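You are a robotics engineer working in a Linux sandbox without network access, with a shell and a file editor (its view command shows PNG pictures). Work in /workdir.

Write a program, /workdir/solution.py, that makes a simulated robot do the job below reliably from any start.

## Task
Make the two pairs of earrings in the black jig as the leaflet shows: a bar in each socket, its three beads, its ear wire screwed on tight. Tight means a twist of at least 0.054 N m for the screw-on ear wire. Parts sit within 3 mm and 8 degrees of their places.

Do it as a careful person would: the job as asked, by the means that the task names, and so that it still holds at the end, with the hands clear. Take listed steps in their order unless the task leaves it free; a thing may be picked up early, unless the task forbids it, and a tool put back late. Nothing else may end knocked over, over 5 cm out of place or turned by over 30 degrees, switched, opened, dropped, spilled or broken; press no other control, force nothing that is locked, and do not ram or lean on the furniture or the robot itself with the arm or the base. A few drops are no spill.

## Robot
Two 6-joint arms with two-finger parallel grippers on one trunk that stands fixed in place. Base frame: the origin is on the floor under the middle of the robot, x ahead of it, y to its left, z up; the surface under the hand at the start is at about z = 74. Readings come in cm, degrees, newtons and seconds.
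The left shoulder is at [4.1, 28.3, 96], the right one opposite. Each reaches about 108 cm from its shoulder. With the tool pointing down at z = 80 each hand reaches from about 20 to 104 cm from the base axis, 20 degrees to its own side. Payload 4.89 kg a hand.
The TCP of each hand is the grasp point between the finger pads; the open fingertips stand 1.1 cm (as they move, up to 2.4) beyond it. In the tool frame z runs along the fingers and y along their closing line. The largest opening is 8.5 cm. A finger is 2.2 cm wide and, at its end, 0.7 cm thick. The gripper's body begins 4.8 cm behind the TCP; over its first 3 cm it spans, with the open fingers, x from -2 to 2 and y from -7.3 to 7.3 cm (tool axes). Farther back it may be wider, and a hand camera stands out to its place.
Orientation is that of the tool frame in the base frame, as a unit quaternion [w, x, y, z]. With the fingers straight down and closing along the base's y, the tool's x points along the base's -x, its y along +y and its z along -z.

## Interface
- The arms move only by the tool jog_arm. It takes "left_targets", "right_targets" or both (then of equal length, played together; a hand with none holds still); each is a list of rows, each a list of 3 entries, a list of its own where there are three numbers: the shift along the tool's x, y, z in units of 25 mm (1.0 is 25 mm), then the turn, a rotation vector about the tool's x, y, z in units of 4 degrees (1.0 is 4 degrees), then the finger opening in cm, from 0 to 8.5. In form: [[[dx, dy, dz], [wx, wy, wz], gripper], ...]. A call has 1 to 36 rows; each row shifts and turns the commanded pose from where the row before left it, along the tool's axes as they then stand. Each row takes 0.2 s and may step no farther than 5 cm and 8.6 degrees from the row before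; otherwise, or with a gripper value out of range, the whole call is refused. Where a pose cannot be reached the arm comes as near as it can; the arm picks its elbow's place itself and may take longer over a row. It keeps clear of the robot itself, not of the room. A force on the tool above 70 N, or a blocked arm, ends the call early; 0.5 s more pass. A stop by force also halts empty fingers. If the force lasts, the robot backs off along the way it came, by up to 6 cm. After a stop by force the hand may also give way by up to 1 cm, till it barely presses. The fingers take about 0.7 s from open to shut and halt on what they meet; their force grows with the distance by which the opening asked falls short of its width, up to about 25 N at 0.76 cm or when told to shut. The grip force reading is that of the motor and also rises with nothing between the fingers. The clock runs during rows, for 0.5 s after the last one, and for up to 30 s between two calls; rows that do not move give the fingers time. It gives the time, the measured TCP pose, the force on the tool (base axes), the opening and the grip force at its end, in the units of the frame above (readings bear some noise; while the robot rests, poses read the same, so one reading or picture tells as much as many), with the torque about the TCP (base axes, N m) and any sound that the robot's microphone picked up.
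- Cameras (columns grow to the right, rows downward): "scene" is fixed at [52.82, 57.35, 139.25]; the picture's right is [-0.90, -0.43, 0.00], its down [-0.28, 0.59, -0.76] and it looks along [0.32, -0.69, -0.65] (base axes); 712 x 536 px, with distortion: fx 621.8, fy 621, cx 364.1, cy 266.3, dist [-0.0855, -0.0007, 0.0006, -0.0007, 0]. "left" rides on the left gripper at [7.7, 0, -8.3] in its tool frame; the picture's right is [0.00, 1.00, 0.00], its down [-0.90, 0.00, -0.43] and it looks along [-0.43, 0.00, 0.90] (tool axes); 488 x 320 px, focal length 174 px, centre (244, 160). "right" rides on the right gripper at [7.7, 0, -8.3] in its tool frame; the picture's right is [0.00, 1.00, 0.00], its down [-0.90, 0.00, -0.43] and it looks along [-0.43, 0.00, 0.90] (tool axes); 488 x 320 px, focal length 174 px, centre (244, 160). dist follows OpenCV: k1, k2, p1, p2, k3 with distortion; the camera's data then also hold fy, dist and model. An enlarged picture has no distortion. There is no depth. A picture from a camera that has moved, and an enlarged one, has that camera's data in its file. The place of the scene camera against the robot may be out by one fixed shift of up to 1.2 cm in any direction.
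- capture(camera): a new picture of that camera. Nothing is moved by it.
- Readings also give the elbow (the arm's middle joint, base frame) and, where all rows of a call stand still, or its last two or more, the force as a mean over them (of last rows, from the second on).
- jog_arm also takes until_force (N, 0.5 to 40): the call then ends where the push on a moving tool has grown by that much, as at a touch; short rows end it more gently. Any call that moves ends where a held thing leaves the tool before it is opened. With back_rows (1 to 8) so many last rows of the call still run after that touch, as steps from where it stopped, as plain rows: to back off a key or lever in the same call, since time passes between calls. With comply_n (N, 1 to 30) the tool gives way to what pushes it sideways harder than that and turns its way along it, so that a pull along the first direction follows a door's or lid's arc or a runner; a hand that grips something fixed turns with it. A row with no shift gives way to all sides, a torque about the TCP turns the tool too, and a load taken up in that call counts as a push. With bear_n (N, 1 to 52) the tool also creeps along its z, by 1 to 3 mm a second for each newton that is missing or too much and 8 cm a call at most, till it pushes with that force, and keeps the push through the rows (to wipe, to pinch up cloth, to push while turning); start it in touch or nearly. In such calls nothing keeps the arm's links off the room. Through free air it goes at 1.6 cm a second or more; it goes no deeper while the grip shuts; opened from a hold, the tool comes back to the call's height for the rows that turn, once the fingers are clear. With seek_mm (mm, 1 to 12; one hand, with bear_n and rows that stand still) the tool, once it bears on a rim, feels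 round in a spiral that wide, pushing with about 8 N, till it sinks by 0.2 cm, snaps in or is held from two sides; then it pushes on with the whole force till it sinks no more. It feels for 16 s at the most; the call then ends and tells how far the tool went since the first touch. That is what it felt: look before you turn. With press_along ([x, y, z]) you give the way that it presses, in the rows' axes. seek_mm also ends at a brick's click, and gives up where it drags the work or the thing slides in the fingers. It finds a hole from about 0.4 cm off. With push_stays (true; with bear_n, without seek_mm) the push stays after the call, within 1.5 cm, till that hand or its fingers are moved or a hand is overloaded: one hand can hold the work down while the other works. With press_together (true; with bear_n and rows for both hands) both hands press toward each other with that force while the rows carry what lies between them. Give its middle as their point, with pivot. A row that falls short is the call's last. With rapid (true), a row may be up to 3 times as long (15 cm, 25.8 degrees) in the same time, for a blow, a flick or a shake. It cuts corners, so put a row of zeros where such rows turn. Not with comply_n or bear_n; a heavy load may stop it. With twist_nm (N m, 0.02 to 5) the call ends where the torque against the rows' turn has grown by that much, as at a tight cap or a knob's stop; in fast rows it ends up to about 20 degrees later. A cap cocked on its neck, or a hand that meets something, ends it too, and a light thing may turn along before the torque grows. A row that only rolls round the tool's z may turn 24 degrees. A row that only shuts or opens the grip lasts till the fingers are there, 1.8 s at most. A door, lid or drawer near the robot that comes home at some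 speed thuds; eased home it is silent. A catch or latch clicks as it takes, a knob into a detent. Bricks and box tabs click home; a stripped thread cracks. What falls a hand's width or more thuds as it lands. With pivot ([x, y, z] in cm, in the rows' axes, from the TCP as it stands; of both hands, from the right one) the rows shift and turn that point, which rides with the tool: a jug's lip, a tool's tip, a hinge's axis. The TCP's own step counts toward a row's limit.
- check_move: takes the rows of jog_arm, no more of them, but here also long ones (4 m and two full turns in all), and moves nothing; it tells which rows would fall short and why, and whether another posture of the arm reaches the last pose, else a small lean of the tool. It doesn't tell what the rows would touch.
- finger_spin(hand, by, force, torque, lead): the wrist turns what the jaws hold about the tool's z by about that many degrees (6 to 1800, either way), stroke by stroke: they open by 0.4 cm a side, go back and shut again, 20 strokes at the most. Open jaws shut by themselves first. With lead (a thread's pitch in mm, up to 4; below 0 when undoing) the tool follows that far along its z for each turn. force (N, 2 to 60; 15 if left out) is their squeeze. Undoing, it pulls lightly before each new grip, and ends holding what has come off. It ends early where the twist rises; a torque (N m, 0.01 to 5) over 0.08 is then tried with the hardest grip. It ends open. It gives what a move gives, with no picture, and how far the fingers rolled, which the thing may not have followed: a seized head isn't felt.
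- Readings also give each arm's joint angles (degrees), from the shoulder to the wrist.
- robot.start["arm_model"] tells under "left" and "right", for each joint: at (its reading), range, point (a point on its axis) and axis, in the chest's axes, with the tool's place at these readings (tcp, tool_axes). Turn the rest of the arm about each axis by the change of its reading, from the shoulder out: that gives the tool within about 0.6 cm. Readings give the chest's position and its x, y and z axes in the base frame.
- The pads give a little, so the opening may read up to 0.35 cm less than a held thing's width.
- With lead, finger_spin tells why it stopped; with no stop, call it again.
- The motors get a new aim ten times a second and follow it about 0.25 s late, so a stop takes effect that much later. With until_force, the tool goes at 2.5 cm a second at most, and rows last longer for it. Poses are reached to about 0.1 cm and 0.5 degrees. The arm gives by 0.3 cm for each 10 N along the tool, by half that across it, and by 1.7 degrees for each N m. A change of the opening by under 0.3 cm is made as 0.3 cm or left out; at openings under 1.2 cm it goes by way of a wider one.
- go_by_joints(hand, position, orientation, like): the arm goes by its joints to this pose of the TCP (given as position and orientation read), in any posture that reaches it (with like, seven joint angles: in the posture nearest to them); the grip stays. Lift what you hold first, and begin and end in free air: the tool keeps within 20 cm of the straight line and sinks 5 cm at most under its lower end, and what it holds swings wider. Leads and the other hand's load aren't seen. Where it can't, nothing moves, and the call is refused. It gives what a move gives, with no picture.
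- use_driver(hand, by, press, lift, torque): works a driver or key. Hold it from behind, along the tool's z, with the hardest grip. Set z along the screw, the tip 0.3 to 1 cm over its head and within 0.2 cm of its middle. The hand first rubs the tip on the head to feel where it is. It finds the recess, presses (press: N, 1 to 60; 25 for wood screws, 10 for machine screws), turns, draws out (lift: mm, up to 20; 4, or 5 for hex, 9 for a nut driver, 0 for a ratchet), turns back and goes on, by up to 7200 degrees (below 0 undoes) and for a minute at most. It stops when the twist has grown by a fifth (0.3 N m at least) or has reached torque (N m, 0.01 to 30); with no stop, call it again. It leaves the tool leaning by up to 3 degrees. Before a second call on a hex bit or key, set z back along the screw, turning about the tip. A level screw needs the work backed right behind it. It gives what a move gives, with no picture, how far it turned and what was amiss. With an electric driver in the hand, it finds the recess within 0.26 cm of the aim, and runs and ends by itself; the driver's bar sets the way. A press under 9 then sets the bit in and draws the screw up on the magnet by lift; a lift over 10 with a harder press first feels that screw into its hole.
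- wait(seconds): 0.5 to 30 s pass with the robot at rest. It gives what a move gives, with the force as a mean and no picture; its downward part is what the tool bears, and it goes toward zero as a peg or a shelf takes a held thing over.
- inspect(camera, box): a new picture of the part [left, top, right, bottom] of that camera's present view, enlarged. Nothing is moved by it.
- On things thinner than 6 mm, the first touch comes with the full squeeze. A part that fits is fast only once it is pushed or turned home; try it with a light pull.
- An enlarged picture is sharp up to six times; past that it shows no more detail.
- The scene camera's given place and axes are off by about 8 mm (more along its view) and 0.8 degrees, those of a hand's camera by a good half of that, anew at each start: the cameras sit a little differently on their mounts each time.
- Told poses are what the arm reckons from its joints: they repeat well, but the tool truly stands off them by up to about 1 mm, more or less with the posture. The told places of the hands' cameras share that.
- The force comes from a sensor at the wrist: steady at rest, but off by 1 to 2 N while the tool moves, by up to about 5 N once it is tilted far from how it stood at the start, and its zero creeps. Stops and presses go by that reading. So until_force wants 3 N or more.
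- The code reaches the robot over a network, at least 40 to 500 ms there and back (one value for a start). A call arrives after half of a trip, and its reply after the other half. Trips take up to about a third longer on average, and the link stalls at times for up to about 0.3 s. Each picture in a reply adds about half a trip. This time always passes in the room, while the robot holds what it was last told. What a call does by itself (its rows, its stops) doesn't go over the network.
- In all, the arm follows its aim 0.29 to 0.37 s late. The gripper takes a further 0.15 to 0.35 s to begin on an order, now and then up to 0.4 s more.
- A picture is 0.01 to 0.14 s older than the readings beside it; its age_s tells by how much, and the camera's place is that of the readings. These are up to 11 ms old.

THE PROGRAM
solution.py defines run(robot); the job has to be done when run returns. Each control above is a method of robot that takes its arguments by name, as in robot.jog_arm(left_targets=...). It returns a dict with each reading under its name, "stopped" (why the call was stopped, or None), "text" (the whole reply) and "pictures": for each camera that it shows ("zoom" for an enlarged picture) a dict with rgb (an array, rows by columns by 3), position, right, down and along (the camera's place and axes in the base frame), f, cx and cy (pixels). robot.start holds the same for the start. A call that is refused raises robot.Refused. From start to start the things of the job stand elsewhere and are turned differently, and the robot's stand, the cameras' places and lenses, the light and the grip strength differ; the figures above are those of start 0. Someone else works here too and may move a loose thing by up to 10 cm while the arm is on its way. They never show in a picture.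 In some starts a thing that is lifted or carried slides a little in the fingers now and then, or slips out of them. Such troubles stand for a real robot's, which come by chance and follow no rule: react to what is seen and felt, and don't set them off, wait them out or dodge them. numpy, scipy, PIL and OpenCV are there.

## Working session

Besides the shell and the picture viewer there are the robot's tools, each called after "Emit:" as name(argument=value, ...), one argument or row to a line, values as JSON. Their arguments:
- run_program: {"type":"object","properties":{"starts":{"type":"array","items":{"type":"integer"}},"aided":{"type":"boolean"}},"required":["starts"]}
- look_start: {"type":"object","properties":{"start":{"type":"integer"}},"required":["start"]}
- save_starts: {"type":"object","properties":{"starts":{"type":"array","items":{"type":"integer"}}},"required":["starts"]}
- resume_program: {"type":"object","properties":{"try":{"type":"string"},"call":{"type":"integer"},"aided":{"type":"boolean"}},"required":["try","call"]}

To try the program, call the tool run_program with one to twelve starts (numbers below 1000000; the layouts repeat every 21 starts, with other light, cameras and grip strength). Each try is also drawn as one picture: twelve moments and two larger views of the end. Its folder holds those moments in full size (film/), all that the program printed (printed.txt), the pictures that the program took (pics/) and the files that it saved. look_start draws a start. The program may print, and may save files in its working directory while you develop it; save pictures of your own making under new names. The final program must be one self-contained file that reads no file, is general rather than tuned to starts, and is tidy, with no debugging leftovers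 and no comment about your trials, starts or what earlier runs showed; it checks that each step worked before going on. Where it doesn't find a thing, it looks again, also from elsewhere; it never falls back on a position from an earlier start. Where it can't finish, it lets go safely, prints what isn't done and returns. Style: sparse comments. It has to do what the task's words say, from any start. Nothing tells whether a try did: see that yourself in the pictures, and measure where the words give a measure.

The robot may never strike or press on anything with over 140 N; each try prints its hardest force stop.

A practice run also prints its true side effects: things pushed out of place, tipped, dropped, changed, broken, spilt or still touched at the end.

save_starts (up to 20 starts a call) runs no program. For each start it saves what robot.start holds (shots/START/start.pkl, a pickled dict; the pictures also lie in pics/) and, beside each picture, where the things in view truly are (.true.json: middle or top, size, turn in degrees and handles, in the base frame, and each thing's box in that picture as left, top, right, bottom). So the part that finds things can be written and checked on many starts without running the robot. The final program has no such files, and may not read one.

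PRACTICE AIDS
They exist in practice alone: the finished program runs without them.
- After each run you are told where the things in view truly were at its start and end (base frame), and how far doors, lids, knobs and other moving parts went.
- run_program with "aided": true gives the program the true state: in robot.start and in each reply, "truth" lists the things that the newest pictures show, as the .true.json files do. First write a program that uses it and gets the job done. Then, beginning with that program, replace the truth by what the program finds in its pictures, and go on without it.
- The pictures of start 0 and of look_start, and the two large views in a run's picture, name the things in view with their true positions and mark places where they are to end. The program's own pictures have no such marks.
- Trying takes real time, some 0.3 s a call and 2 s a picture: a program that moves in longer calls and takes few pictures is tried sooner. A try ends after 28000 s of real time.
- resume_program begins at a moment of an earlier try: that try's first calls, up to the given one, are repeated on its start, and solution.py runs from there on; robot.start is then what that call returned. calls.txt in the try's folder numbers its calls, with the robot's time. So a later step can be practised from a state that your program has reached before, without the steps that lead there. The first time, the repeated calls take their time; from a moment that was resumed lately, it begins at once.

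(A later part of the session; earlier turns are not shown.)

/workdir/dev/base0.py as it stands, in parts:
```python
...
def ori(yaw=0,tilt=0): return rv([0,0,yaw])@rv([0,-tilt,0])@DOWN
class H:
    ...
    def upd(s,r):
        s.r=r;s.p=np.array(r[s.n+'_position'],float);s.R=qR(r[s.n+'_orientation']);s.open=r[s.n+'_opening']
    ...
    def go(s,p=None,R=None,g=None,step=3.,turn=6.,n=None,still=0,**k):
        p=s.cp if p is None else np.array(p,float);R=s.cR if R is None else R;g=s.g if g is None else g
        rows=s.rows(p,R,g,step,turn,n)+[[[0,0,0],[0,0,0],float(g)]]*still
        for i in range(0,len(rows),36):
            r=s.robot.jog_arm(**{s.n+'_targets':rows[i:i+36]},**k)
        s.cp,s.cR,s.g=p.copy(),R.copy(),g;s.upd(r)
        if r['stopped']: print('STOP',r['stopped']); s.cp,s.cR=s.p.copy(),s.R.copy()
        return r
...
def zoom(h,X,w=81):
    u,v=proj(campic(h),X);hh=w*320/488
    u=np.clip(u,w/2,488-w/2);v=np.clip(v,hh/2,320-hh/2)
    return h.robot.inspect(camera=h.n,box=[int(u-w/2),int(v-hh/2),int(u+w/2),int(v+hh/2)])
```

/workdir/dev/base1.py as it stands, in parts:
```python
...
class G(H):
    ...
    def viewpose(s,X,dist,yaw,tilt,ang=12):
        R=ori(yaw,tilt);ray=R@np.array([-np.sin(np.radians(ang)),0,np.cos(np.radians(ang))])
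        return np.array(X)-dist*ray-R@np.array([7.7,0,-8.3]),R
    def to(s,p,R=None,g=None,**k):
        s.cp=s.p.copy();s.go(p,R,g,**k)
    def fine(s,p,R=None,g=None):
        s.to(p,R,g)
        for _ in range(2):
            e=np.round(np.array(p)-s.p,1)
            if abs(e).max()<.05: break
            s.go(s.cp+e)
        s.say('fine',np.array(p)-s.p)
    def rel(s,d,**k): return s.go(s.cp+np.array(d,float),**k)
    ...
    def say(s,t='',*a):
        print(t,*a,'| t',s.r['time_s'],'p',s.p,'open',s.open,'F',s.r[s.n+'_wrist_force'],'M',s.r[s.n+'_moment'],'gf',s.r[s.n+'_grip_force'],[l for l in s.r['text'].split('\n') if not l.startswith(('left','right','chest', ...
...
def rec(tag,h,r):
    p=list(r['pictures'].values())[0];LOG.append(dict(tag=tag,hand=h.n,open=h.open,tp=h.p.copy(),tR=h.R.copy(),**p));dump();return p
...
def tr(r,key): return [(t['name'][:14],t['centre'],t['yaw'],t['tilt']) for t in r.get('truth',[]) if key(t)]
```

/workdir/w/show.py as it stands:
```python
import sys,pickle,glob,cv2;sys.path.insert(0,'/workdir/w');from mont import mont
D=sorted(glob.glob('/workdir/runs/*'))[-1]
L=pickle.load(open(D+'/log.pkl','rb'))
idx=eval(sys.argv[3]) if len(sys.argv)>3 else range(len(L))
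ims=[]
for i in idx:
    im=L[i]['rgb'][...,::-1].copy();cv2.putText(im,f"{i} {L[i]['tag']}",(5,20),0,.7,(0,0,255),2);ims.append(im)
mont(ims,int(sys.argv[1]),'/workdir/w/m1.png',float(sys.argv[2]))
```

```bash
cd /workdir && D=$(ls -d runs/* | tail -1); grep -v ^STOP $D/printed.txt | cut -c1-230 | head -20; python3 w/show.py 4 .9; tail -3 $D/calls.txt
```

```text
fine [0.   0.   0.04] | t 89.0 p [ 82.33 -18.85  79.26] open 2.58 F [-0.1, 0.1, 0.2] M [-0.02, -0.01, 0.02] gf 0.1 []
fine [-0.01 -0.01  0.04] | t 90.0 p [ 82.34 -18.84  77.71] open 2.58 F [0.0, 0.2, 0.0] M [-0.01, -0.01, 0.02] gf 0.1 []
grip | t 91.5 p [ 82.34 -18.84  77.71] open 1.5 F [-0.4, 0.1, 0.2] M [-0.01, -0.06, 0.02] gf 41.7 []
fine [0.02 0.05 0.05] | t 97.7 p [84.23 -1.89 84.8 ] open 1.5 F [-0.1, 0.3, 0.1] M [-0.05, -0.01, 0.01] gf 41.6 []
push | t 101.7 p [84.27 -1.88 82.52] open 1.5 F [-0.4, -0.1, 0.1] M [0.02, -0.05, 0.03] gf 41.4 []
    free [('earring bar', [84.2, -1.8, 78.8], -90.0, 0), ('chunky purple ', [84.3, -1.8, 77.9], 90.0, 0), ('chunky purple ', [84.2, -1.8, 80.3], -114.0, 0), ('silver rondell', [84.2, -1.8, 79.1], 109.0, 0)]
fine [-0.034  0.024 -0.014] | t 117.1 p [73.15  6.51 78.38] open 2.28 F [-1.1, -1.4, -0.8] M [0.04, -0.12, 0.2] gf 0.0 []
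push | t 119.8 p [73.12  6.54 77.29] open 2.28 F [-1.0, -1.4, 0.3] M [0.02, -0.11, 0.19] gf 0.1 ["stopped in row 11 (right hand): the force on the tool changed by as much as was asked; the commanded pose now lies on the row's line
low | t 120.8 p [73.12  6.53 77.43] open 2.28 F [-0.9, -1.6, -1.0] M [0.05, -0.09, 0.19] gf 0.0 []
planned [73.116  6.534 77.366]
Ct [-0.799 -0.     2.071]
grip | t 122.5 p [73.11  6.53 77.43] open 1.16 F [-0.9, -1.3, -0.8] M [0.04, -0.09, 0.18] gf 41.9 []
[82.04  10.695 87.859] True
fine [-0.03   0.03  -0.011] | t 139.2 p [82.25 -1.87 83.26] open 1.16 F [-1.7, 0.0, 0.3] M [0.01, -0.07, 0.02] gf 41.7 []
    hover [('earring bar', [84.2, -1.8, 78.8], -90.0, 0), ('chunky purple ', [84.3, -1.8, 77.9], 90.0, 0), ('chunky purple ', [84.2, -1.8, 80.3], -114.0, 0), ('silver rondell', [84.2, -1.8, 79.1], 109.0, 0)]
push | t 142.2 p [82.22 -1.85 82.6 ] open 1.16 F [-1.6, -0.6, 1.5] M [0.06, -0.03, 0.08] gf 41.8 ["stopped in row 10 (right hand): the force on the tool changed by as much as was asked; the commanded pose now lies on the row's lin
    on [('earring bar', [84.2, -1.8, 78.8], -90.0, 0), ('chunky purple ', [84.3, -1.8, 77.9], 90.0, 0), ('chunky purple ', [84.2, -1.8, 80.3], -114.0, 0), ('silver rondell', [84.2, -1.8, 79.1], 109.0, 0)]
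129 142.2 s jog_arm
130 142.3 s inspect
131 142.4 s inspect
```

View /workdir/w/m1.png

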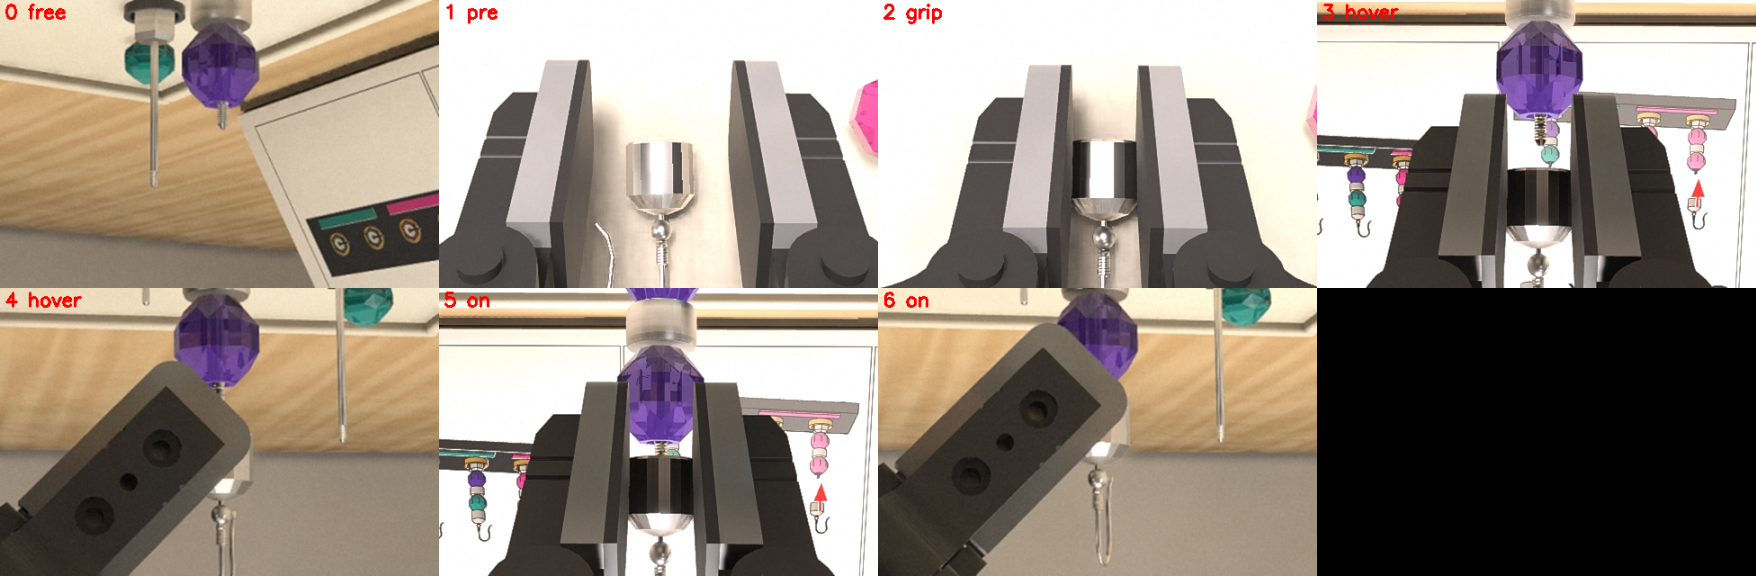

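```bash
cd /workdir && cat dev/base0.py dev/kin.py dev/base1.py > solution.py; cat >> solution.py <<'E'
def run(robot):
    L,R=G(robot,'left'),G(robot,'right')
    S=np.array([84.25,-1.84,76.0])
    def shot(tag,own=True):
        if own: rec(tag,R,zoom(R,S+[0,0,6],100))
        r=zoom(L,S+[0,0,6.3],60);rec(tag,L,r)
        print('   ',tag,tr(r,lambda t:np.hypot(*(np.array(t['centre'])-S)[:2])<2 and 'wire' in t['name']))
    R.go(g=3,still=2);R.say('open');shot('open')
    R.rel(-R.R[:,2]*4);shot('back')
    p,O=L.viewpose(S+[0,0,6],29,-80,60,22);L.go(p,O)
    R.rel([0,0,7]);R.to([S[0],S[1],90],ori(0));shot('above',0)
    R.fine([S[0],S[1],81.45+2.36]);shot('around')
    R.go(g=0,still=1);R.say('grip');shot('grip')
    for k in range(4):
        r=robot.finger_spin(hand='right',by=360,force=15,torque=.06,lead=.4);R.upd(r);R.say('spin');print(r['right_joint angles']);shot('spin')
E
```

```text
(no output)
```

Emit:
resume_program(
  try="runs/009_start4",
  call=131,
  aided=true,
)

```text
start 4: the program ran to its end; ended at 274 s after 28 calls; force stops 0; side effects: none; picture: runs/010_start4/film.png
truly, at the start (base frame, cm): earring bar middle [89.7, 18.3, 77.6], turned -90.0 degrees; chunky pink bicone middle [65.3, -8.7, 74.8], turned -74.0 degrees; silver rondelle middle [81.0, 23.7, 75.2], turned 5.0 degrees; chunky pink bicone middle [72.2, 33.1, 74.8], turned -78.0 degrees; earring bar middle [89.7, 22.9, 77.6], turned -90.0 degrees; chunky pink bicone middle [69.2, 16.6, 75.6], turned 45.0 degrees; silver rondelle middle [70.6, 10.6, 75.2], turned -38.0 degrees; chunky pink bicone middle [71.1, 2.5, 75.6], turned 180.0 degrees; earring bar middle [89.7, -8.7, 77.6], turned -90.0 degrees; chunky purple bicone middle [74.0, -10.0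, 75.6], turned 77.0 degrees; silver rondelle middle [76.9, -6.1, 75.2], turned 76.0 degrees; chunky teal bicone middle [65.4, -17.8, 74.8], turned -166.0 degrees; earring bar middle [89.7, -13.3, 77.6], turned -90.0 degrees; chunky purple bicone middle [82.3, -18.8, 75.6], turned -117.0 degrees; silver rondelle middle [70.4, -6.2, 75.2], turned 102.0 degrees; chunky teal bicone middle [85.5, -20.2, 75.6], turned -78.0 degrees
truly, at the end (base frame, cm): earring bar middle [89.7, 18.3, 77.6], turned -90.0 degrees; chunky pink bicone middle [65.3, -8.7, 74.8], turned -74.0 degrees; chunky pink bicone middle [72.2, 33.1, 74.8], turned -78.0 degrees; earring bar middle [89.7, 22.9, 77.6], turned -90.0 degrees; chunky pink bicone middle [69.2, 16.6, 75.6], turned 46.0 degrees; silver rondelle middle [70.6, 10.6, 75.2], turned -38.0 degrees; chunky pink bicone middle [71.1, 2.5, 75.6], turned 180.0 degrees; earring bar middle [84.2, -1.8, 78.8], turned -33.0 degrees; chunky purple bicone middle [84.2, -1.8, 77.9], turned 150.0 degrees; silver rondelle middle [76.9, -6.1, 75.2], turned 77.0 degrees; chunky teal bicone middle [65.4, -17.8, 74.8], turned -166.0 degrees; earring bar middle [89.7, -13.3, 77.6], turned -90.0 degrees; chunky purple bicone middle [84.2, -1.8, 80.3], turned -47.0 degrees; silver rondelle middle [84.2, -1.8, 79.1], turned 173.0 degrees; chunky teal bicone middle [91.3, -16.1, 75.5], turned -52.0 degrees; screw-on ear wire middle [84.5, -1.6, 82.7], turned -148.0 degrees
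open | t 144.1 p [82.24 -1.86 82.59] open 3.03 F [-1.5, -0.3, 0.8] M [0.05, 0.0, 0.06] gf 0.1 []
    open [('screw-on ear w', [84.4, -2.1, 82.9], 112.0, 0)]
    back [('screw-on ear w', [84.4, -2.1, 82.9], 112.0, 0)]
    above [('screw-on ear w', [84.4, -2.1, 82.9], 112.0, 0)]
fine [-0.01  0.02 -0.04] | t 151.8 p [84.26 -1.86 83.85] open 3.03 F [-0.2, 0.2, 0.2] M [-0.02, -0.03, 0.01] gf 0.1 []
    around [('screw-on ear w', [84.4, -2.1, 82.9], 112.0, 0)]
grip | t 153.7 p [84.2  -1.69 83.81] open 1.6 F [-1.1, 3.6, 0.2] M [0.28, 0.06, -0.01] gf 42.2 []
    grip [('screw-on ear w', [84.4, -1.7, 83.0], 118.0, 5)]
spin | t 184.4 p [84.15 -1.76 83.79] open 1.84 F [0.0, 0.0, -0.3] M [0.01, -0.01, 0.01] gf 0.1 ['fingers rolled: 360.0', 'strokes: 4']
[18.4, 64.0, 0.0, 35.7, 99.8, 89.8, 18.8]
    spin [('screw-on ear w', [84.5, -1.9, 82.9], 167.0, 0)]
spin | t 214.4 p [84.15 -1.84 83.77] open 1.87 F [0.0, -0.2, -0.3] M [0.04, 0.0, 0.02] gf 0.0 ['fingers rolled: 360.0', 'strokes: 4']
[18.3, 63.6, 0.0, 36.6, 100.7, 89.6, 18.4]
    spin [('screw-on ear w', [84.5, -1.8, 82.8], -177.0, 0)]
spin | t 244.1 p [84.19 -1.8  83.76] open 1.87 F [-0.1, -0.1, -0.2] M [0.03, -0.01, 0.01] gf 0.0 ['fingers rolled: 360.0', 'strokes: 4']
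[18.4, 63.6, 0.0, 36.7, 100.8, 89.8, 18.3]
    spin [('screw-on ear w', [84.5, -1.7, 82.8], -163.0, 0)]
spin | t 273.8 p [84.15 -1.86 83.68] open 1.84 F [-0.2, -0.1, 0.0] M [0.02, -0.04, 0.01] gf 0.0 ['fingers rolled: 360.0', 'strokes: 4']
[18.3, 63.1, 0.0, 37.9, 102.0, 89.6, 18.1]
    spin [('screw-on ear w', [84.5, -1.6, 82.7], -148.0, 0)]
```

```bash
cd /workdir && D=$(ls -d runs/* | tail -1); python3 w/show.py 5 .75; tail -28 $D/calls.txt | tr '\n' ';'
```

```text
132 144.1 s jog_arm;133 144.2 s inspect;134 144.2 s inspect;135 145.4 s jog_arm;136 145.5 s inspect;137 145.5 s inspect;138 146.7 s jog_arm;139 148.0 s jog_arm;140 150.4 s jog_arm;141 150.4 s inspect;142 151.8 s jog_arm;143 151.8 s inspect;144 151.9 s inspect;145 153.7 s jog_arm;146 153.7 s inspect;147 153.8 s inspect;148 184.4 s finger_spin;149 184.4 s inspect;150 184.5 s inspect;151 214.4 s finger_spin;152 214.5 s inspect;153 214.6 s inspect;154 244.1 s finger_spin;155 244.2 s inspect;156 244.3 s inspect;157 273.8 s finger_spin;158 273.9 s inspect;159 273.9 s inspect;
```

View /workdir/w/m1.png

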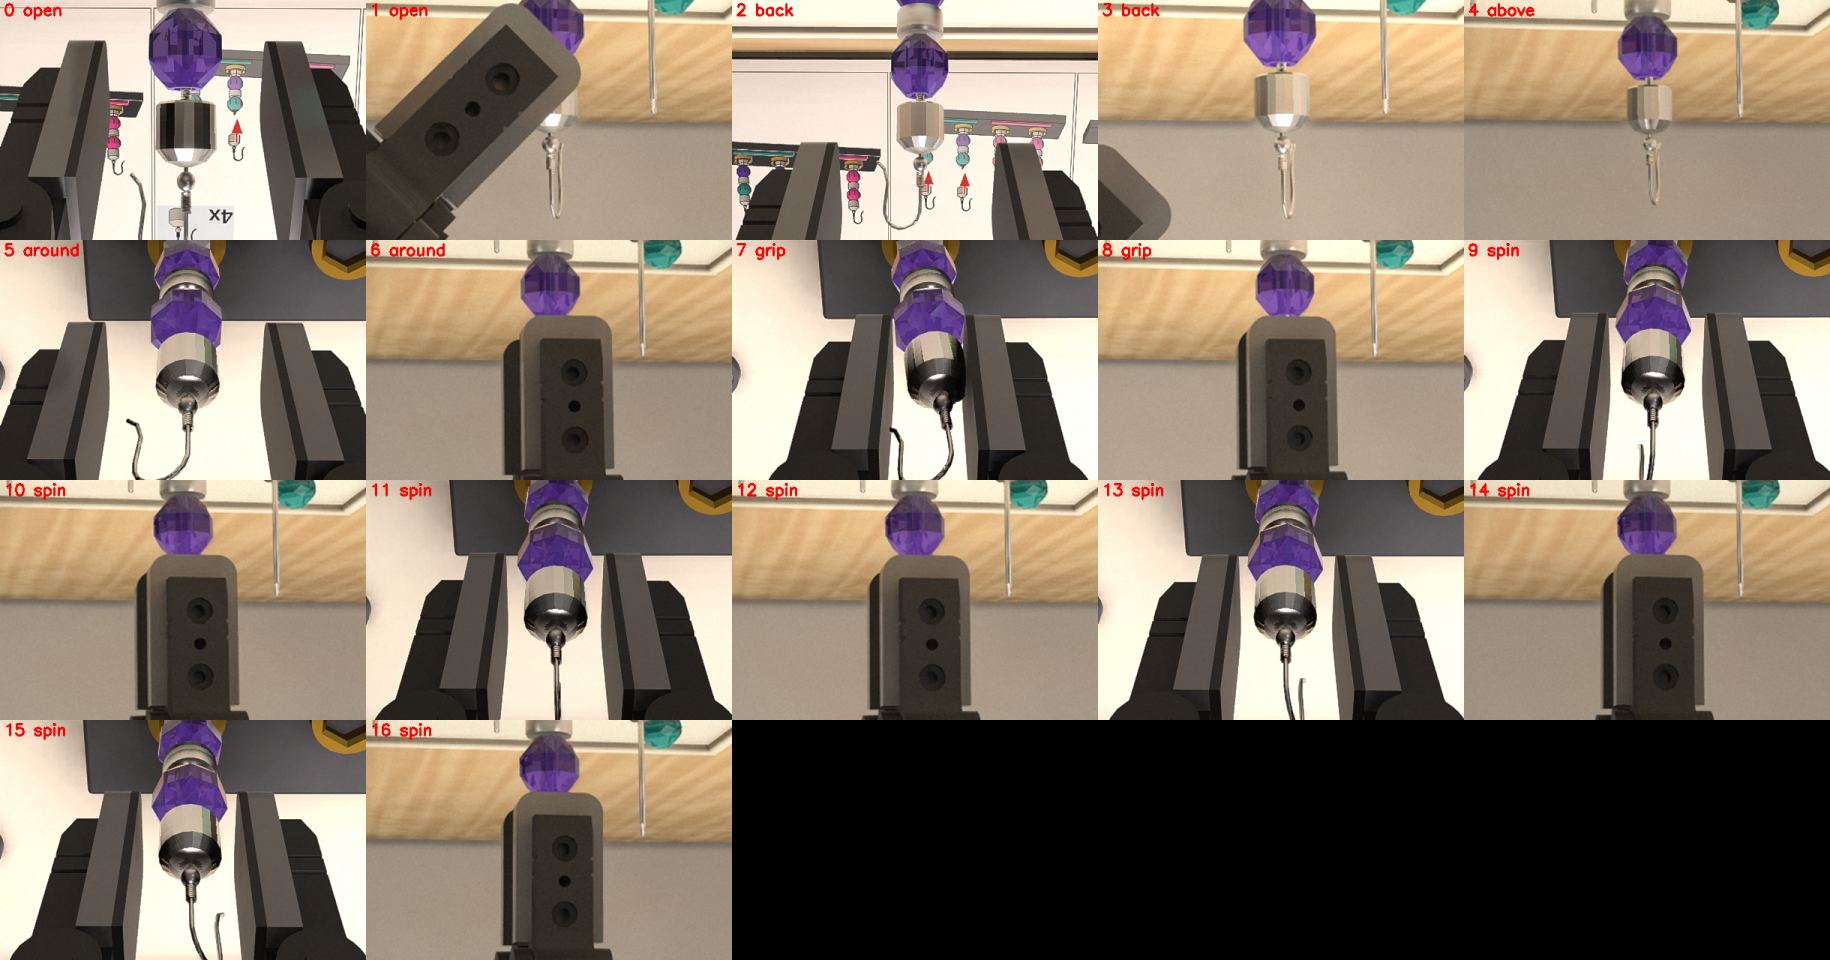

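```bash
cd /workdir && cat dev/base0.py dev/kin.py dev/base1.py > solution.py; cat >> solution.py <<'E'
def run(robot):
    L,R=G(robot,'left'),G(robot,'right')
    S=np.array([84.25,-1.84,76.0])
    def shot(tag):
        r=zoom(L,S+[0,0,3.5],60);rec(tag,L,r);T(r)
    def T(r=None):
        r=r or robot.capture(camera='left')
        print('   ',tr(r,lambda t:np.hypot(*(np.array(t['centre'])-S)[:2])<2 and ('wire' in t['name'] or 'bar' in t['name'])))
    def roll(a,g,step=20,**k):
        n=int(np.ceil(abs(a)/step));r=robot.jog_arm(right_targets=[[[0,0,0],[0,0,a/n/4],g]]*n,**k);R.upd(r);R.cR=R.R;R.cp=R.p.copy();return r
    def grip(g): R.upd(robot.jog_arm(right_targets=[[[0,0,0],[0,0,0],g]]))
    R.to([S[0],S[1],90],ori(112));R.fine([S[0],S[1],81.55+2.36]);shot('a')
    for k in range(12):
        grip(0);m0=R.r['right_moment'][2]
        r=roll(180,0,twist_nm=.05);print(k,'t',r['time_s'],R.p,R.open,m0,r['right_moment'],r['right_wrist_force'],r['right_joint angles'][-1],r['stopped']);T()
        if r['stopped']: break
        grip(2.7);roll(-180,2.7,24)
    shot('end')
    for k in range(14):
        roll(4,0);R.upd(robot.wait(seconds=.5));print(R.r['right_joint angles'][-1],R.r['right_moment'],R.r['right_wrist_force'],[l for l in R.r['text'].split('\n') if not l.startswith(('left','right','chest','time'))],end=' ');T()
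    shot('over')
E
```

```text
(no output)
```

Emit:
resume_program(
  try="runs/010_start4",
  call=141,
  aided=true,
)

```text
start 4: the program ran to its end; ended at 272 s after 101 calls; force stops 0; side effects: ew hook1 is still touched; picture: runs/011_start4/film.png
truly, at the start (base frame, cm): earring bar middle [89.7, 18.3, 77.6], turned -90.0 degrees; chunky pink bicone middle [65.3, -8.7, 74.8], turned -74.0 degrees; silver rondelle middle [81.0, 23.7, 75.2], turned 5.0 degrees; chunky pink bicone middle [72.2, 33.1, 74.8], turned -78.0 degrees; earring bar middle [89.7, 22.9, 77.6], turned -90.0 degrees; chunky pink bicone middle [69.2, 16.6, 75.6], turned 45.0 degrees; silver rondelle middle [70.6, 10.6, 75.2], turned -38.0 degrees; chunky pink bicone middle [71.1, 2.5, 75.6], turned 180.0 degrees; earring bar middle [89.7, -8.7, 77.6], turned -90.0 degrees; chunky purple bicone middle [74.0, -10.0, 75.6], turned 77.0 degrees; silver rondelle middle [76.9, -6.1, 75.2], turned 76.0 degrees; chunky teal bicone middle [65.4, -17.8, 74.8], turned -166.0 degrees; earring bar middle [89.7, -13.3, 77.6], turned -90.0 degrees; chunky purple bicone middle [82.3, -18.8, 75.6], turned -117.0 degrees; silver rondelle middle [70.4, -6.2, 75.2], turned 102.0 degrees; chunky teal bicone middle [85.5, -20.2, 75.6], turned -78.0 degrees
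truly, at the end (base frame, cm): earring bar middle [89.7, 18.3, 77.6], turned -90.0 degrees; chunky pink bicone middle [65.3, -8.7, 74.8], turned -74.0 degrees; chunky pink bicone middle [72.2, 33.1, 74.8], turned -78.0 degrees; chunky pink bicone middle [69.2, 16.6, 75.6], turned 46.0 degrees; silver rondelle middle [70.6, 10.6, 75.2], turned -38.0 degrees; chunky pink bicone middle [71.1, 2.5, 75.6], turned 180.0 degrees; earring bar middle [84.2, -1.8, 78.8], turned -98.0 degrees; chunky purple bicone middle [84.3, -1.8, 77.9], turned 77.0 degrees; silver rondelle middle [76.9, -6.1, 75.2], turned 77.0 degrees; chunky teal bicone middle [65.4, -17.8, 74.8], turned -166.0 degrees; earring bar middle [89.7, -13.3, 77.6], turned -90.0 degrees; chunky purple bicone middle [84.3, -1.8, 80.3], turned -127.0 degrees; silver rondelle middle [84.2, -1.8, 79.1], turned 96.0 degrees; chunky teal bicone middle [91.3, -16.1, 75.5], turned -52.0 degrees; screw-on ear wire middle [84.2, -1.4, 82.6], turned -88.0 degrees; screw-on ear wire middle [65.4, 0.1, 74.9], turned -2.0 degrees
-0.2] 77.8 stopped in row 9 (right hand): the torque grew by the amount asked; the commanded pose is now the measured one
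    [('earring bar', [84.2, -1.8, 78.8], -91.0, 1), ('screw-on ear w', [83.9, -1.6, 82.7], -32.0, 1)]
    [('earring bar', [84.2, -1.8, 78.8], -91.0, 1), ('screw-on ear w', [83.9, -1.6, 82.7], -32.0, 1)]
81.8 [0.05, -0.03, 0.01] [0.0, 0.2, 0.0] []     [('earring bar', [84.2, -1.8, 78.8], -96.0, 0), ('screw-on ear w', [83.9, -1.6, 82.7], -36.0, 1)]
85.6 [0.05, 0.0, 0.01] [0.1, -0.1, -0.3] []     [('earring bar', [84.2, -1.8, 78.8], -98.0, 1), ('screw-on ear w', [84.0, -1.5, 82.7], -40.0, 1)]
89.7 [0.07, 0.0, 0.02] [0.0, -0.4, -0.1] []     [('earring bar', [84.2, -1.8, 78.8], -98.0, 1), ('screw-on ear w', [84.0, -1.5, 82.7], -44.0, 1)]
93.5 [0.02, -0.02, 0.02] [-0.1, -0.1, -0.2] []     [('earring bar', [84.2, -1.8, 78.8], -98.0, 1), ('screw-on ear w', [84.0, -1.5, 82.7], -48.0, 1)]
97.9 [0.07, -0.04, 0.02] [-0.2, -0.4, 0.0] []     [('earring bar', [84.2, -1.8, 78.8], -98.0, 1), ('screw-on ear w', [84.0, -1.5, 82.7], -53.0, 1)]
101.6 [0.09, 0.02, 0.02] [0.2, -0.7, 0.0] []     [('earring bar', [84.2, -1.8, 78.8], -98.0, 1), ('screw-on ear w', [84.0, -1.5, 82.6], -56.0, 1)]
105.7 [0.02, -0.01, 0.01] [-0.1, -0.2, -0.3] []     [('earring bar', [84.2, -1.8, 78.8], -98.0, 1), ('screw-on ear w', [84.1, -1.5, 82.6], -60.0, 1)]
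109.6 [0.06, 0.05, 0.01] [0.5, -0.5, 0.0] []     [('earring bar', [84.2, -1.8, 78.8], -98.0, 1), ('screw-on ear w', [84.1, -1.5, 82.6], -64.0, 1)]
113.6 [0.08, -0.02, 0.02] [-0.1, -0.6, 0.0] []     [('earring bar', [84.2, -1.8, 78.8], -98.0, 1), ('screw-on ear w', [84.1, -1.4, 82.6], -68.0, 1)]
117.7 [0.09, -0.02, 0.01] [-0.1, -0.8, -0.4] []     [('earring bar', [84.2, -1.8, 78.8], -98.0, 1), ('screw-on ear w', [84.1, -1.4, 82.6], -72.0, 1)]
121.6 [0.02, 0.01, 0.01] [0.1, -0.2, -0.1] []     [('earring bar', [84.2, -1.8, 78.8], -98.0, 1), ('screw-on ear w', [84.2, -1.4, 82.6], -76.0, 1)]
125.7 [0.06, -0.07, 0.02] [-0.4, -0.6, -0.1] []     [('earring bar', [84.2, -1.8, 78.8], -98.0, 1), ('screw-on ear w', [84.2, -1.4, 82.6], -80.0, 1)]
129.9 [0.07, 0.01, 0.01] [0.2, -0.5, 0.0] []     [('earring bar', [84.2, -1.8, 78.8], -98.0, 1), ('screw-on ear w', [84.2, -1.4, 82.6], -85.0, 1)]
133.6 [0.06, -0.01, 0.02] [0.1, -0.6, -0.2] []     [('earring bar', [84.2, -1.8, 78.8], -98.0, 1), ('screw-on ear w', [84.2, -1.4, 82.6], -88.0, 1)]
    [('earring bar', [84.2, -1.8, 78.8], -98.0, 1), ('screw-on ear w', [84.2, -1.4, 82.6], -88.0, 1)]
```

```bash
cd /workdir && D=$(ls -d runs/* | tail -1); head -26 $D/printed.txt | cut -c1-250; python3 w/show.py 5 .75
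```

```text
fine [ 0.03 -0.01 -0.04] | t 157.2 p [84.22 -1.83 83.95] open 3.03 F [0.1, -0.2, -0.1] M [0.02, 0.01, 0.02] gf 0.0 []
    [('earring bar', [84.2, -1.8, 78.8], -90.0, 0), ('screw-on ear w', [84.4, -2.1, 82.9], 112.0, 0)]
0 t 161.4 [84.22 -1.78 83.94] 1.19 0.02 [0.06, -0.05, 0.02] [0.5, 0.7, -0.2] 86.4 None
    [('earring bar', [84.2, -1.8, 78.8], -99.0, 0), ('screw-on ear w', [84.1, -1.5, 82.9], -68.0, 1)]
1 t 168.9 [84.21 -1.8  83.91] 1.19 0.02 [0.11, -0.04, 0.01] [0.0, 0.0, -0.2] 86.1 None
    [('earring bar', [84.2, -1.8, 78.8], -99.0, 0), ('screw-on ear w', [84.3, -2.1, 82.9], 115.0, 0)]
2 t 177.3 [84.21 -1.8  83.94] 1.19 0.01 [0.09, -0.02, 0.02] [0.1, 0.4, -0.3] 86.2 None
    [('earring bar', [84.2, -1.8, 78.8], -99.0, 0), ('screw-on ear w', [84.1, -1.6, 82.9], -61.0, 0)]
3 t 185.9 [84.18 -1.78 83.94] 1.16 0.01 [0.08, 0.04, 0.01] [0.3, -0.2, -0.2] 86.3 None
    [('earring bar', [84.2, -1.8, 78.8], -99.0, 0), ('screw-on ear w', [84.4, -2.1, 82.8], 124.0, 0)]
4 t 193.7 [84.2  -1.81 83.96] 1.16 0.02 [0.06, -0.06, 0.02] [0.1, 0.3, -0.3] 86.3 None
    [('earring bar', [84.2, -1.8, 78.8], -99.0, 0), ('screw-on ear w', [84.0, -1.6, 82.8], -52.0, 0)]
5 t 201.7 [84.24 -1.79 83.95] 1.16 0.02 [0.09, -0.11, 0.02] [0.2, 0.4, -0.2] 86.3 None
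    [('earring bar', [84.2, -1.8, 78.8], -98.0, 0), ('screw-on ear w', [84.4, -2.0, 82.8], 132.0, 1)]
6 t 210.4 [84.2  -1.82 83.97] 1.19 0.02 [0.11, -0.06, 0.01] [0.1, 1.4, -0.3] 86.1 None
    [('earring bar', [84.2, -1.9, 78.8], -99.0, 1), ('screw-on ear w', [84.0, -1.7, 82.8], -44.0, 0)]
7 t 218.0 [84.21 -1.81 83.94] 1.19 0.01 [0.1, -0.04, 0.02] [0.1, -0.2, 0.4] 86.1 None
    [('earring bar', [84.2, -1.8, 78.8], -99.0, 0), ('screw-on ear w', [84.4, -2.0, 82.7], 139.0, 0)]
8 t 226.2 [84.24 -1.81 83.92] 1.19 0.0 [0.07, -0.05, 0.02] [-0.1, -0.3, 0.1] 86.1 None
    [('earring bar', [84.2, -1.8, 78.8], -99.0, 0), ('screw-on ear w', [84.0, -1.6, 82.7], -41.0, 0)]
9 t 233.8 [84.21 -1.78 83.91] 1.19 0.02 [0.02, -0.01, 0.01] [-0.1, -0.1, -0.4] 86.2 None
    [('earring bar', [84.2, -1.8, 78.8], -99.0, 0), ('screw-on ear w', [84.4, -2.0, 82.7], 139.0, 0)]
10 t 242.3 [84.2  -1.79 83.98] 1.19 0.0 [0.08, -0.09, 0.02] [-0.6, -0.1, -0.2] 77.8 stopped in row 9 (right hand): the torque grew by the amount asked; the commanded pose is now the measured one
    [('earring bar', [84.2, -1.8, 78.8], -91.0, 1), ('screw-on ear w', [83.9, -1.6, 82.7], -32.0, 1)]
    [('earring bar', [84.2, -1.8, 78.8], -91.0, 1), ('screw-on ear w', [83.9, -1.6, 82.7], -32.0, 1)]
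81.8 [0.05, -0.03, 0.01] [0.0, 0.2, 0.0] []     [('earring bar', [84.2, -1.8, 78.8], -96.0, 0), ('screw-on ear w', [83.9, -1.6, 82.7], -36.0, 1)]
```

```bash
cd /workdir; ls runs; tail -2 runs/011_start4/calls.txt; cat dev/base0.py dev/kin.py dev/base1.py > solution.py; cat >> solution.py <<'E'
def run(robot):
    L,R=G(robot,'left'),G(robot,'right')
    S=np.array([84.25,-1.84,76.0])
    def shot(tag):
        r=zoom(L,S+[0,0,5],50);rec(tag,L,r)
    def T(r):
        return [(t[1][2],t[2],t[3]) for t in tr(r,lambda t:np.hypot(*(np.array(t['centre'])-S)[:2])<2 and ('wire' in t['name'] or 'bar' in t['name']))]
    def roll(a,g,step=20,still=0,**k):
        n=int(np.ceil(abs(a)/step));r=robot.jog_arm(right_targets=[[[0,0,0],[0,0,a/n/4],g]]*n+[[[0,0,0],[0,0,0],g]]*still,**k);R.upd(r);R.cR=R.R;R.cp=R.p.copy();return r
    def grip(g): R.upd(robot.jog_arm(right_targets=[[[0,0,0],[0,0,0],g]]))
    shot('a')
    for s in range(3):
        grip(2.7);roll(-180,2.7,24);grip(0)
        for k in range(18):
            r=roll(10,0,still=3);x=[l for l in r['text'].split('\n') if not l.startswith(('left','right','chest','time'))]
            print(s,r['right_joint angles'][-1],r['right_moment'][2],x or '',T(robot.capture(camera='left')))
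        shot('s')
E
```

```text
003_start4
004_start4
005_start4
006_start4
007_start4
008_start4
009_start4
010_start4
011_start4
241 271.4 s capture
242 271.5 s inspect
```

Emit:
resume_program(
  try="runs/011_start4",
  call=242,
  aided=true,
)

```text
start 4: the program ran to its end; ended at 375 s after 121 calls; force stops 0; side effects: ew hook1 is still touched; picture: runs/012_start4/film.png
truly, at the start (base frame, cm): earring bar middle [89.7, 18.3, 77.6], turned -90.0 degrees; chunky pink bicone middle [65.3, -8.7, 74.8], turned -74.0 degrees; silver rondelle middle [81.0, 23.7, 75.2], turned 5.0 degrees; chunky pink bicone middle [72.2, 33.1, 74.8], turned -78.0 degrees; earring bar middle [89.7, 22.9, 77.6], turned -90.0 degrees; chunky pink bicone middle [69.2, 16.6, 75.6], turned 45.0 degrees; silver rondelle middle [70.6, 10.6, 75.2], turned -38.0 degrees; chunky pink bicone middle [71.1, 2.5, 75.6], turned 180.0 degrees; earring bar middle [89.7, -8.7, 77.6], turned -90.0 degrees; chunky purple bicone middle [74.0, -10.0, 75.6], turned 77.0 degrees; silver rondelle middle [76.9, -6.1, 75.2], turned 76.0 degrees; chunky teal bicone middle [65.4, -17.8, 74.8], turned -166.0 degrees; earring bar middle [89.7, -13.3, 77.6], turned -90.0 degrees; chunky purple bicone middle [82.3, -18.8, 75.6], turned -117.0 degrees; silver rondelle middle [70.4, -6.2, 75.2], turned 102.0 degrees; chunky teal bicone middle [85.5, -20.2, 75.6], turned -78.0 degrees
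truly, at the end (base frame, cm): earring bar middle [89.7, 18.3, 77.6], turned -90.0 degrees; chunky pink bicone middle [65.3, -8.7, 74.8], turned -74.0 degrees; chunky pink bicone middle [72.2, 33.1, 74.8], turned -78.0 degrees; chunky pink bicone middle [69.2, 16.6, 75.6], turned 45.0 degrees; silver rondelle middle [70.6, 10.6, 75.2], turned -38.0 degrees; chunky pink bicone middle [71.1, 2.5, 75.6], turned 180.0 degrees; earring bar middle [84.2, -1.8, 78.8], turned -12.0 degrees; chunky purple bicone middle [84.2, -1.8, 77.9], turned 162.0 degrees; silver rondelle middle [76.9, -6.1, 75.2], turned 76.0 degrees; chunky teal bicone middle [65.4, -17.8, 74.8], turned -166.0 degrees; earring bar middle [89.7, -13.3, 77.6], turned -90.0 degrees; chunky purple bicone middle [84.2, -1.8, 80.3], turned -44.0 degrees; silver rondelle middle [84.2, -1.8, 79.1], turned 180.0 degrees; chunky teal bicone middle [91.3, -16.1, 75.5], turned -52.0 degrees; screw-on ear wire middle [84.2, -2.2, 82.6], turned 93.0 degrees; screw-on ear wire middle [65.4, 0.1, 74.9], turned -2.0 degrees
0 -36.5 0.01  [(78.8, -98.0, 0)]
0 -26.3 0.01  [(78.8, -98.0, 0)]
0 -16.4 0.02  [(78.8, -98.0, 0)]
0 -6.4 0.02  [(78.8, -99.0, 0)]
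0 3.6 0.03  [(78.8, -99.0, 0)]
0 13.7 0.02  [(78.8, -99.0, 0)]
0 23.5 0.02  [(78.8, -99.0, 0)]
0 33.8 0.02  [(78.8, -100.0, 0)]
0 43.5 0.01  [(78.8, -100.0, 0)]
0 53.5 0.02  [(78.8, -101.0, 0)]
0 63.6 0.02  [(78.8, -102.0, 0)]
0 73.6 0.03  [(78.8, -103.0, 0)]
0 83.5 0.03  [(78.8, -104.0, 0)]
0 93.5 0.03  [(78.8, -105.0, 0)]
0 103.7 0.03  [(78.8, -107.0, 0)]
0 113.8 0.05  [(78.8, -108.0, 0)]
0 123.7 0.04  [(78.8, -110.0, 0)]
0 133.7 0.04  [(78.8, -112.0, 0)]
1 -36.3 0.03  [(78.8, -106.0, 2)]
1 -26.5 0.04  [(78.8, -108.0, 2)]
1 -16.3 0.04  [(78.8, -111.0, 2)]
1 -6.5 0.03  [(78.8, -114.0, 2)]
1 3.6 0.03  [(78.8, -117.0, 2)]
1 13.9 0.01  [(78.8, -122.0, 2)]
1 23.4 -0.02  [(78.8, -129.0, 2)]
1 33.6 0.0  [(78.8, -140.0, 2)]
1 43.7 0.02  [(78.8, -150.0, 2)]
1 53.5 0.03  [(78.8, -159.0, 2)]
1 63.6 0.04  [(78.8, -168.0, 2)]
1 73.6 0.03  [(78.8, -172.0, 2)]
1 83.7 0.03  [(78.8, -176.0, 2)]
1 93.8 0.02  [(78.8, 179.0, 2)]
1 104.0 -0.02  [(78.8, 171.0, 2)]
1 113.6 0.0  [(78.8, 161.0, 2)]
1 123.8 0.01  [(78.8, 151.0, 2)]
1 133.6 0.03  [(78.8, 141.0, 2)]
2 -36.2 0.04  [(78.8, 129.0, 1)]
2 -26.1 0.03  [(78.8, 125.0, 1)]
2 -16.1 0.01  [(78.8, 119.0, 1)]
2 -6.1 -0.03  [(78.8, 109.0, 1)]
2 3.7 0.0  [(78.8, 99.0, 1)]
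2 13.7 0.0  [(78.8, 89.0, 1)]
2 23.6 0.03  [(78.8, 79.0, 1)]
2 33.6 0.04  [(78.8, 70.0, 1)]
2 43.6 0.04  [(78.8, 65.0, 1)]
2 53.5 0.01  [(78.8, 60.0, 1)]
2 63.6 -0.03  [(78.8, 49.0, 1)]
2 73.8 0.01  [(78.8, 39.0, 1)]
2 83.7 0.0  [(78.8, 29.0, 1)]
2 93.7 0.02  [(78.8, 19.0, 1)]
2 103.7 0.04  [(78.8, 10.0, 1)]
2 113.6 0.04  [(78.8, 5.0, 1)]
2 123.6 0.02  [(78.8, -1.0, 1)]
2 133.6 -0.02  [(78.8, -12.0, 1)]
```

```bash
cd /workdir && D=$(ls -d runs/* | tail -1); head -24 $D/printed.txt | cut -c1-150; python3 w/show.py 4 .7
```

```text
0 -36.5 0.01  [(78.8, -98.0, 0)]
0 -26.3 0.01  [(78.8, -98.0, 0)]
0 -16.4 0.02  [(78.8, -98.0, 0)]
0 -6.4 0.02  [(78.8, -99.0, 0)]
0 3.6 0.03  [(78.8, -99.0, 0)]
0 13.7 0.02  [(78.8, -99.0, 0)]
0 23.5 0.02  [(78.8, -99.0, 0)]
0 33.8 0.02  [(78.8, -100.0, 0)]
0 43.5 0.01  [(78.8, -100.0, 0)]
0 53.5 0.02  [(78.8, -101.0, 0)]
0 63.6 0.02  [(78.8, -102.0, 0)]
0 73.6 0.03  [(78.8, -103.0, 0)]
0 83.5 0.03  [(78.8, -104.0, 0)]
0 93.5 0.03  [(78.8, -105.0, 0)]
0 103.7 0.03  [(78.8, -107.0, 0)]
0 113.8 0.05  [(78.8, -108.0, 0)]
0 123.7 0.04  [(78.8, -110.0, 0)]
0 133.7 0.04  [(78.8, -112.0, 0)]
1 -36.3 0.03  [(78.8, -106.0, 2)]
1 -26.5 0.04  [(78.8, -108.0, 2)]
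1 -16.3 0.04  [(78.8, -111.0, 2)]
1 -6.5 0.03  [(78.8, -114.0, 2)]
1 3.6 0.03  [(78.8, -117.0, 2)]
1 13.9 0.01  [(78.8, -122.0, 2)]
```

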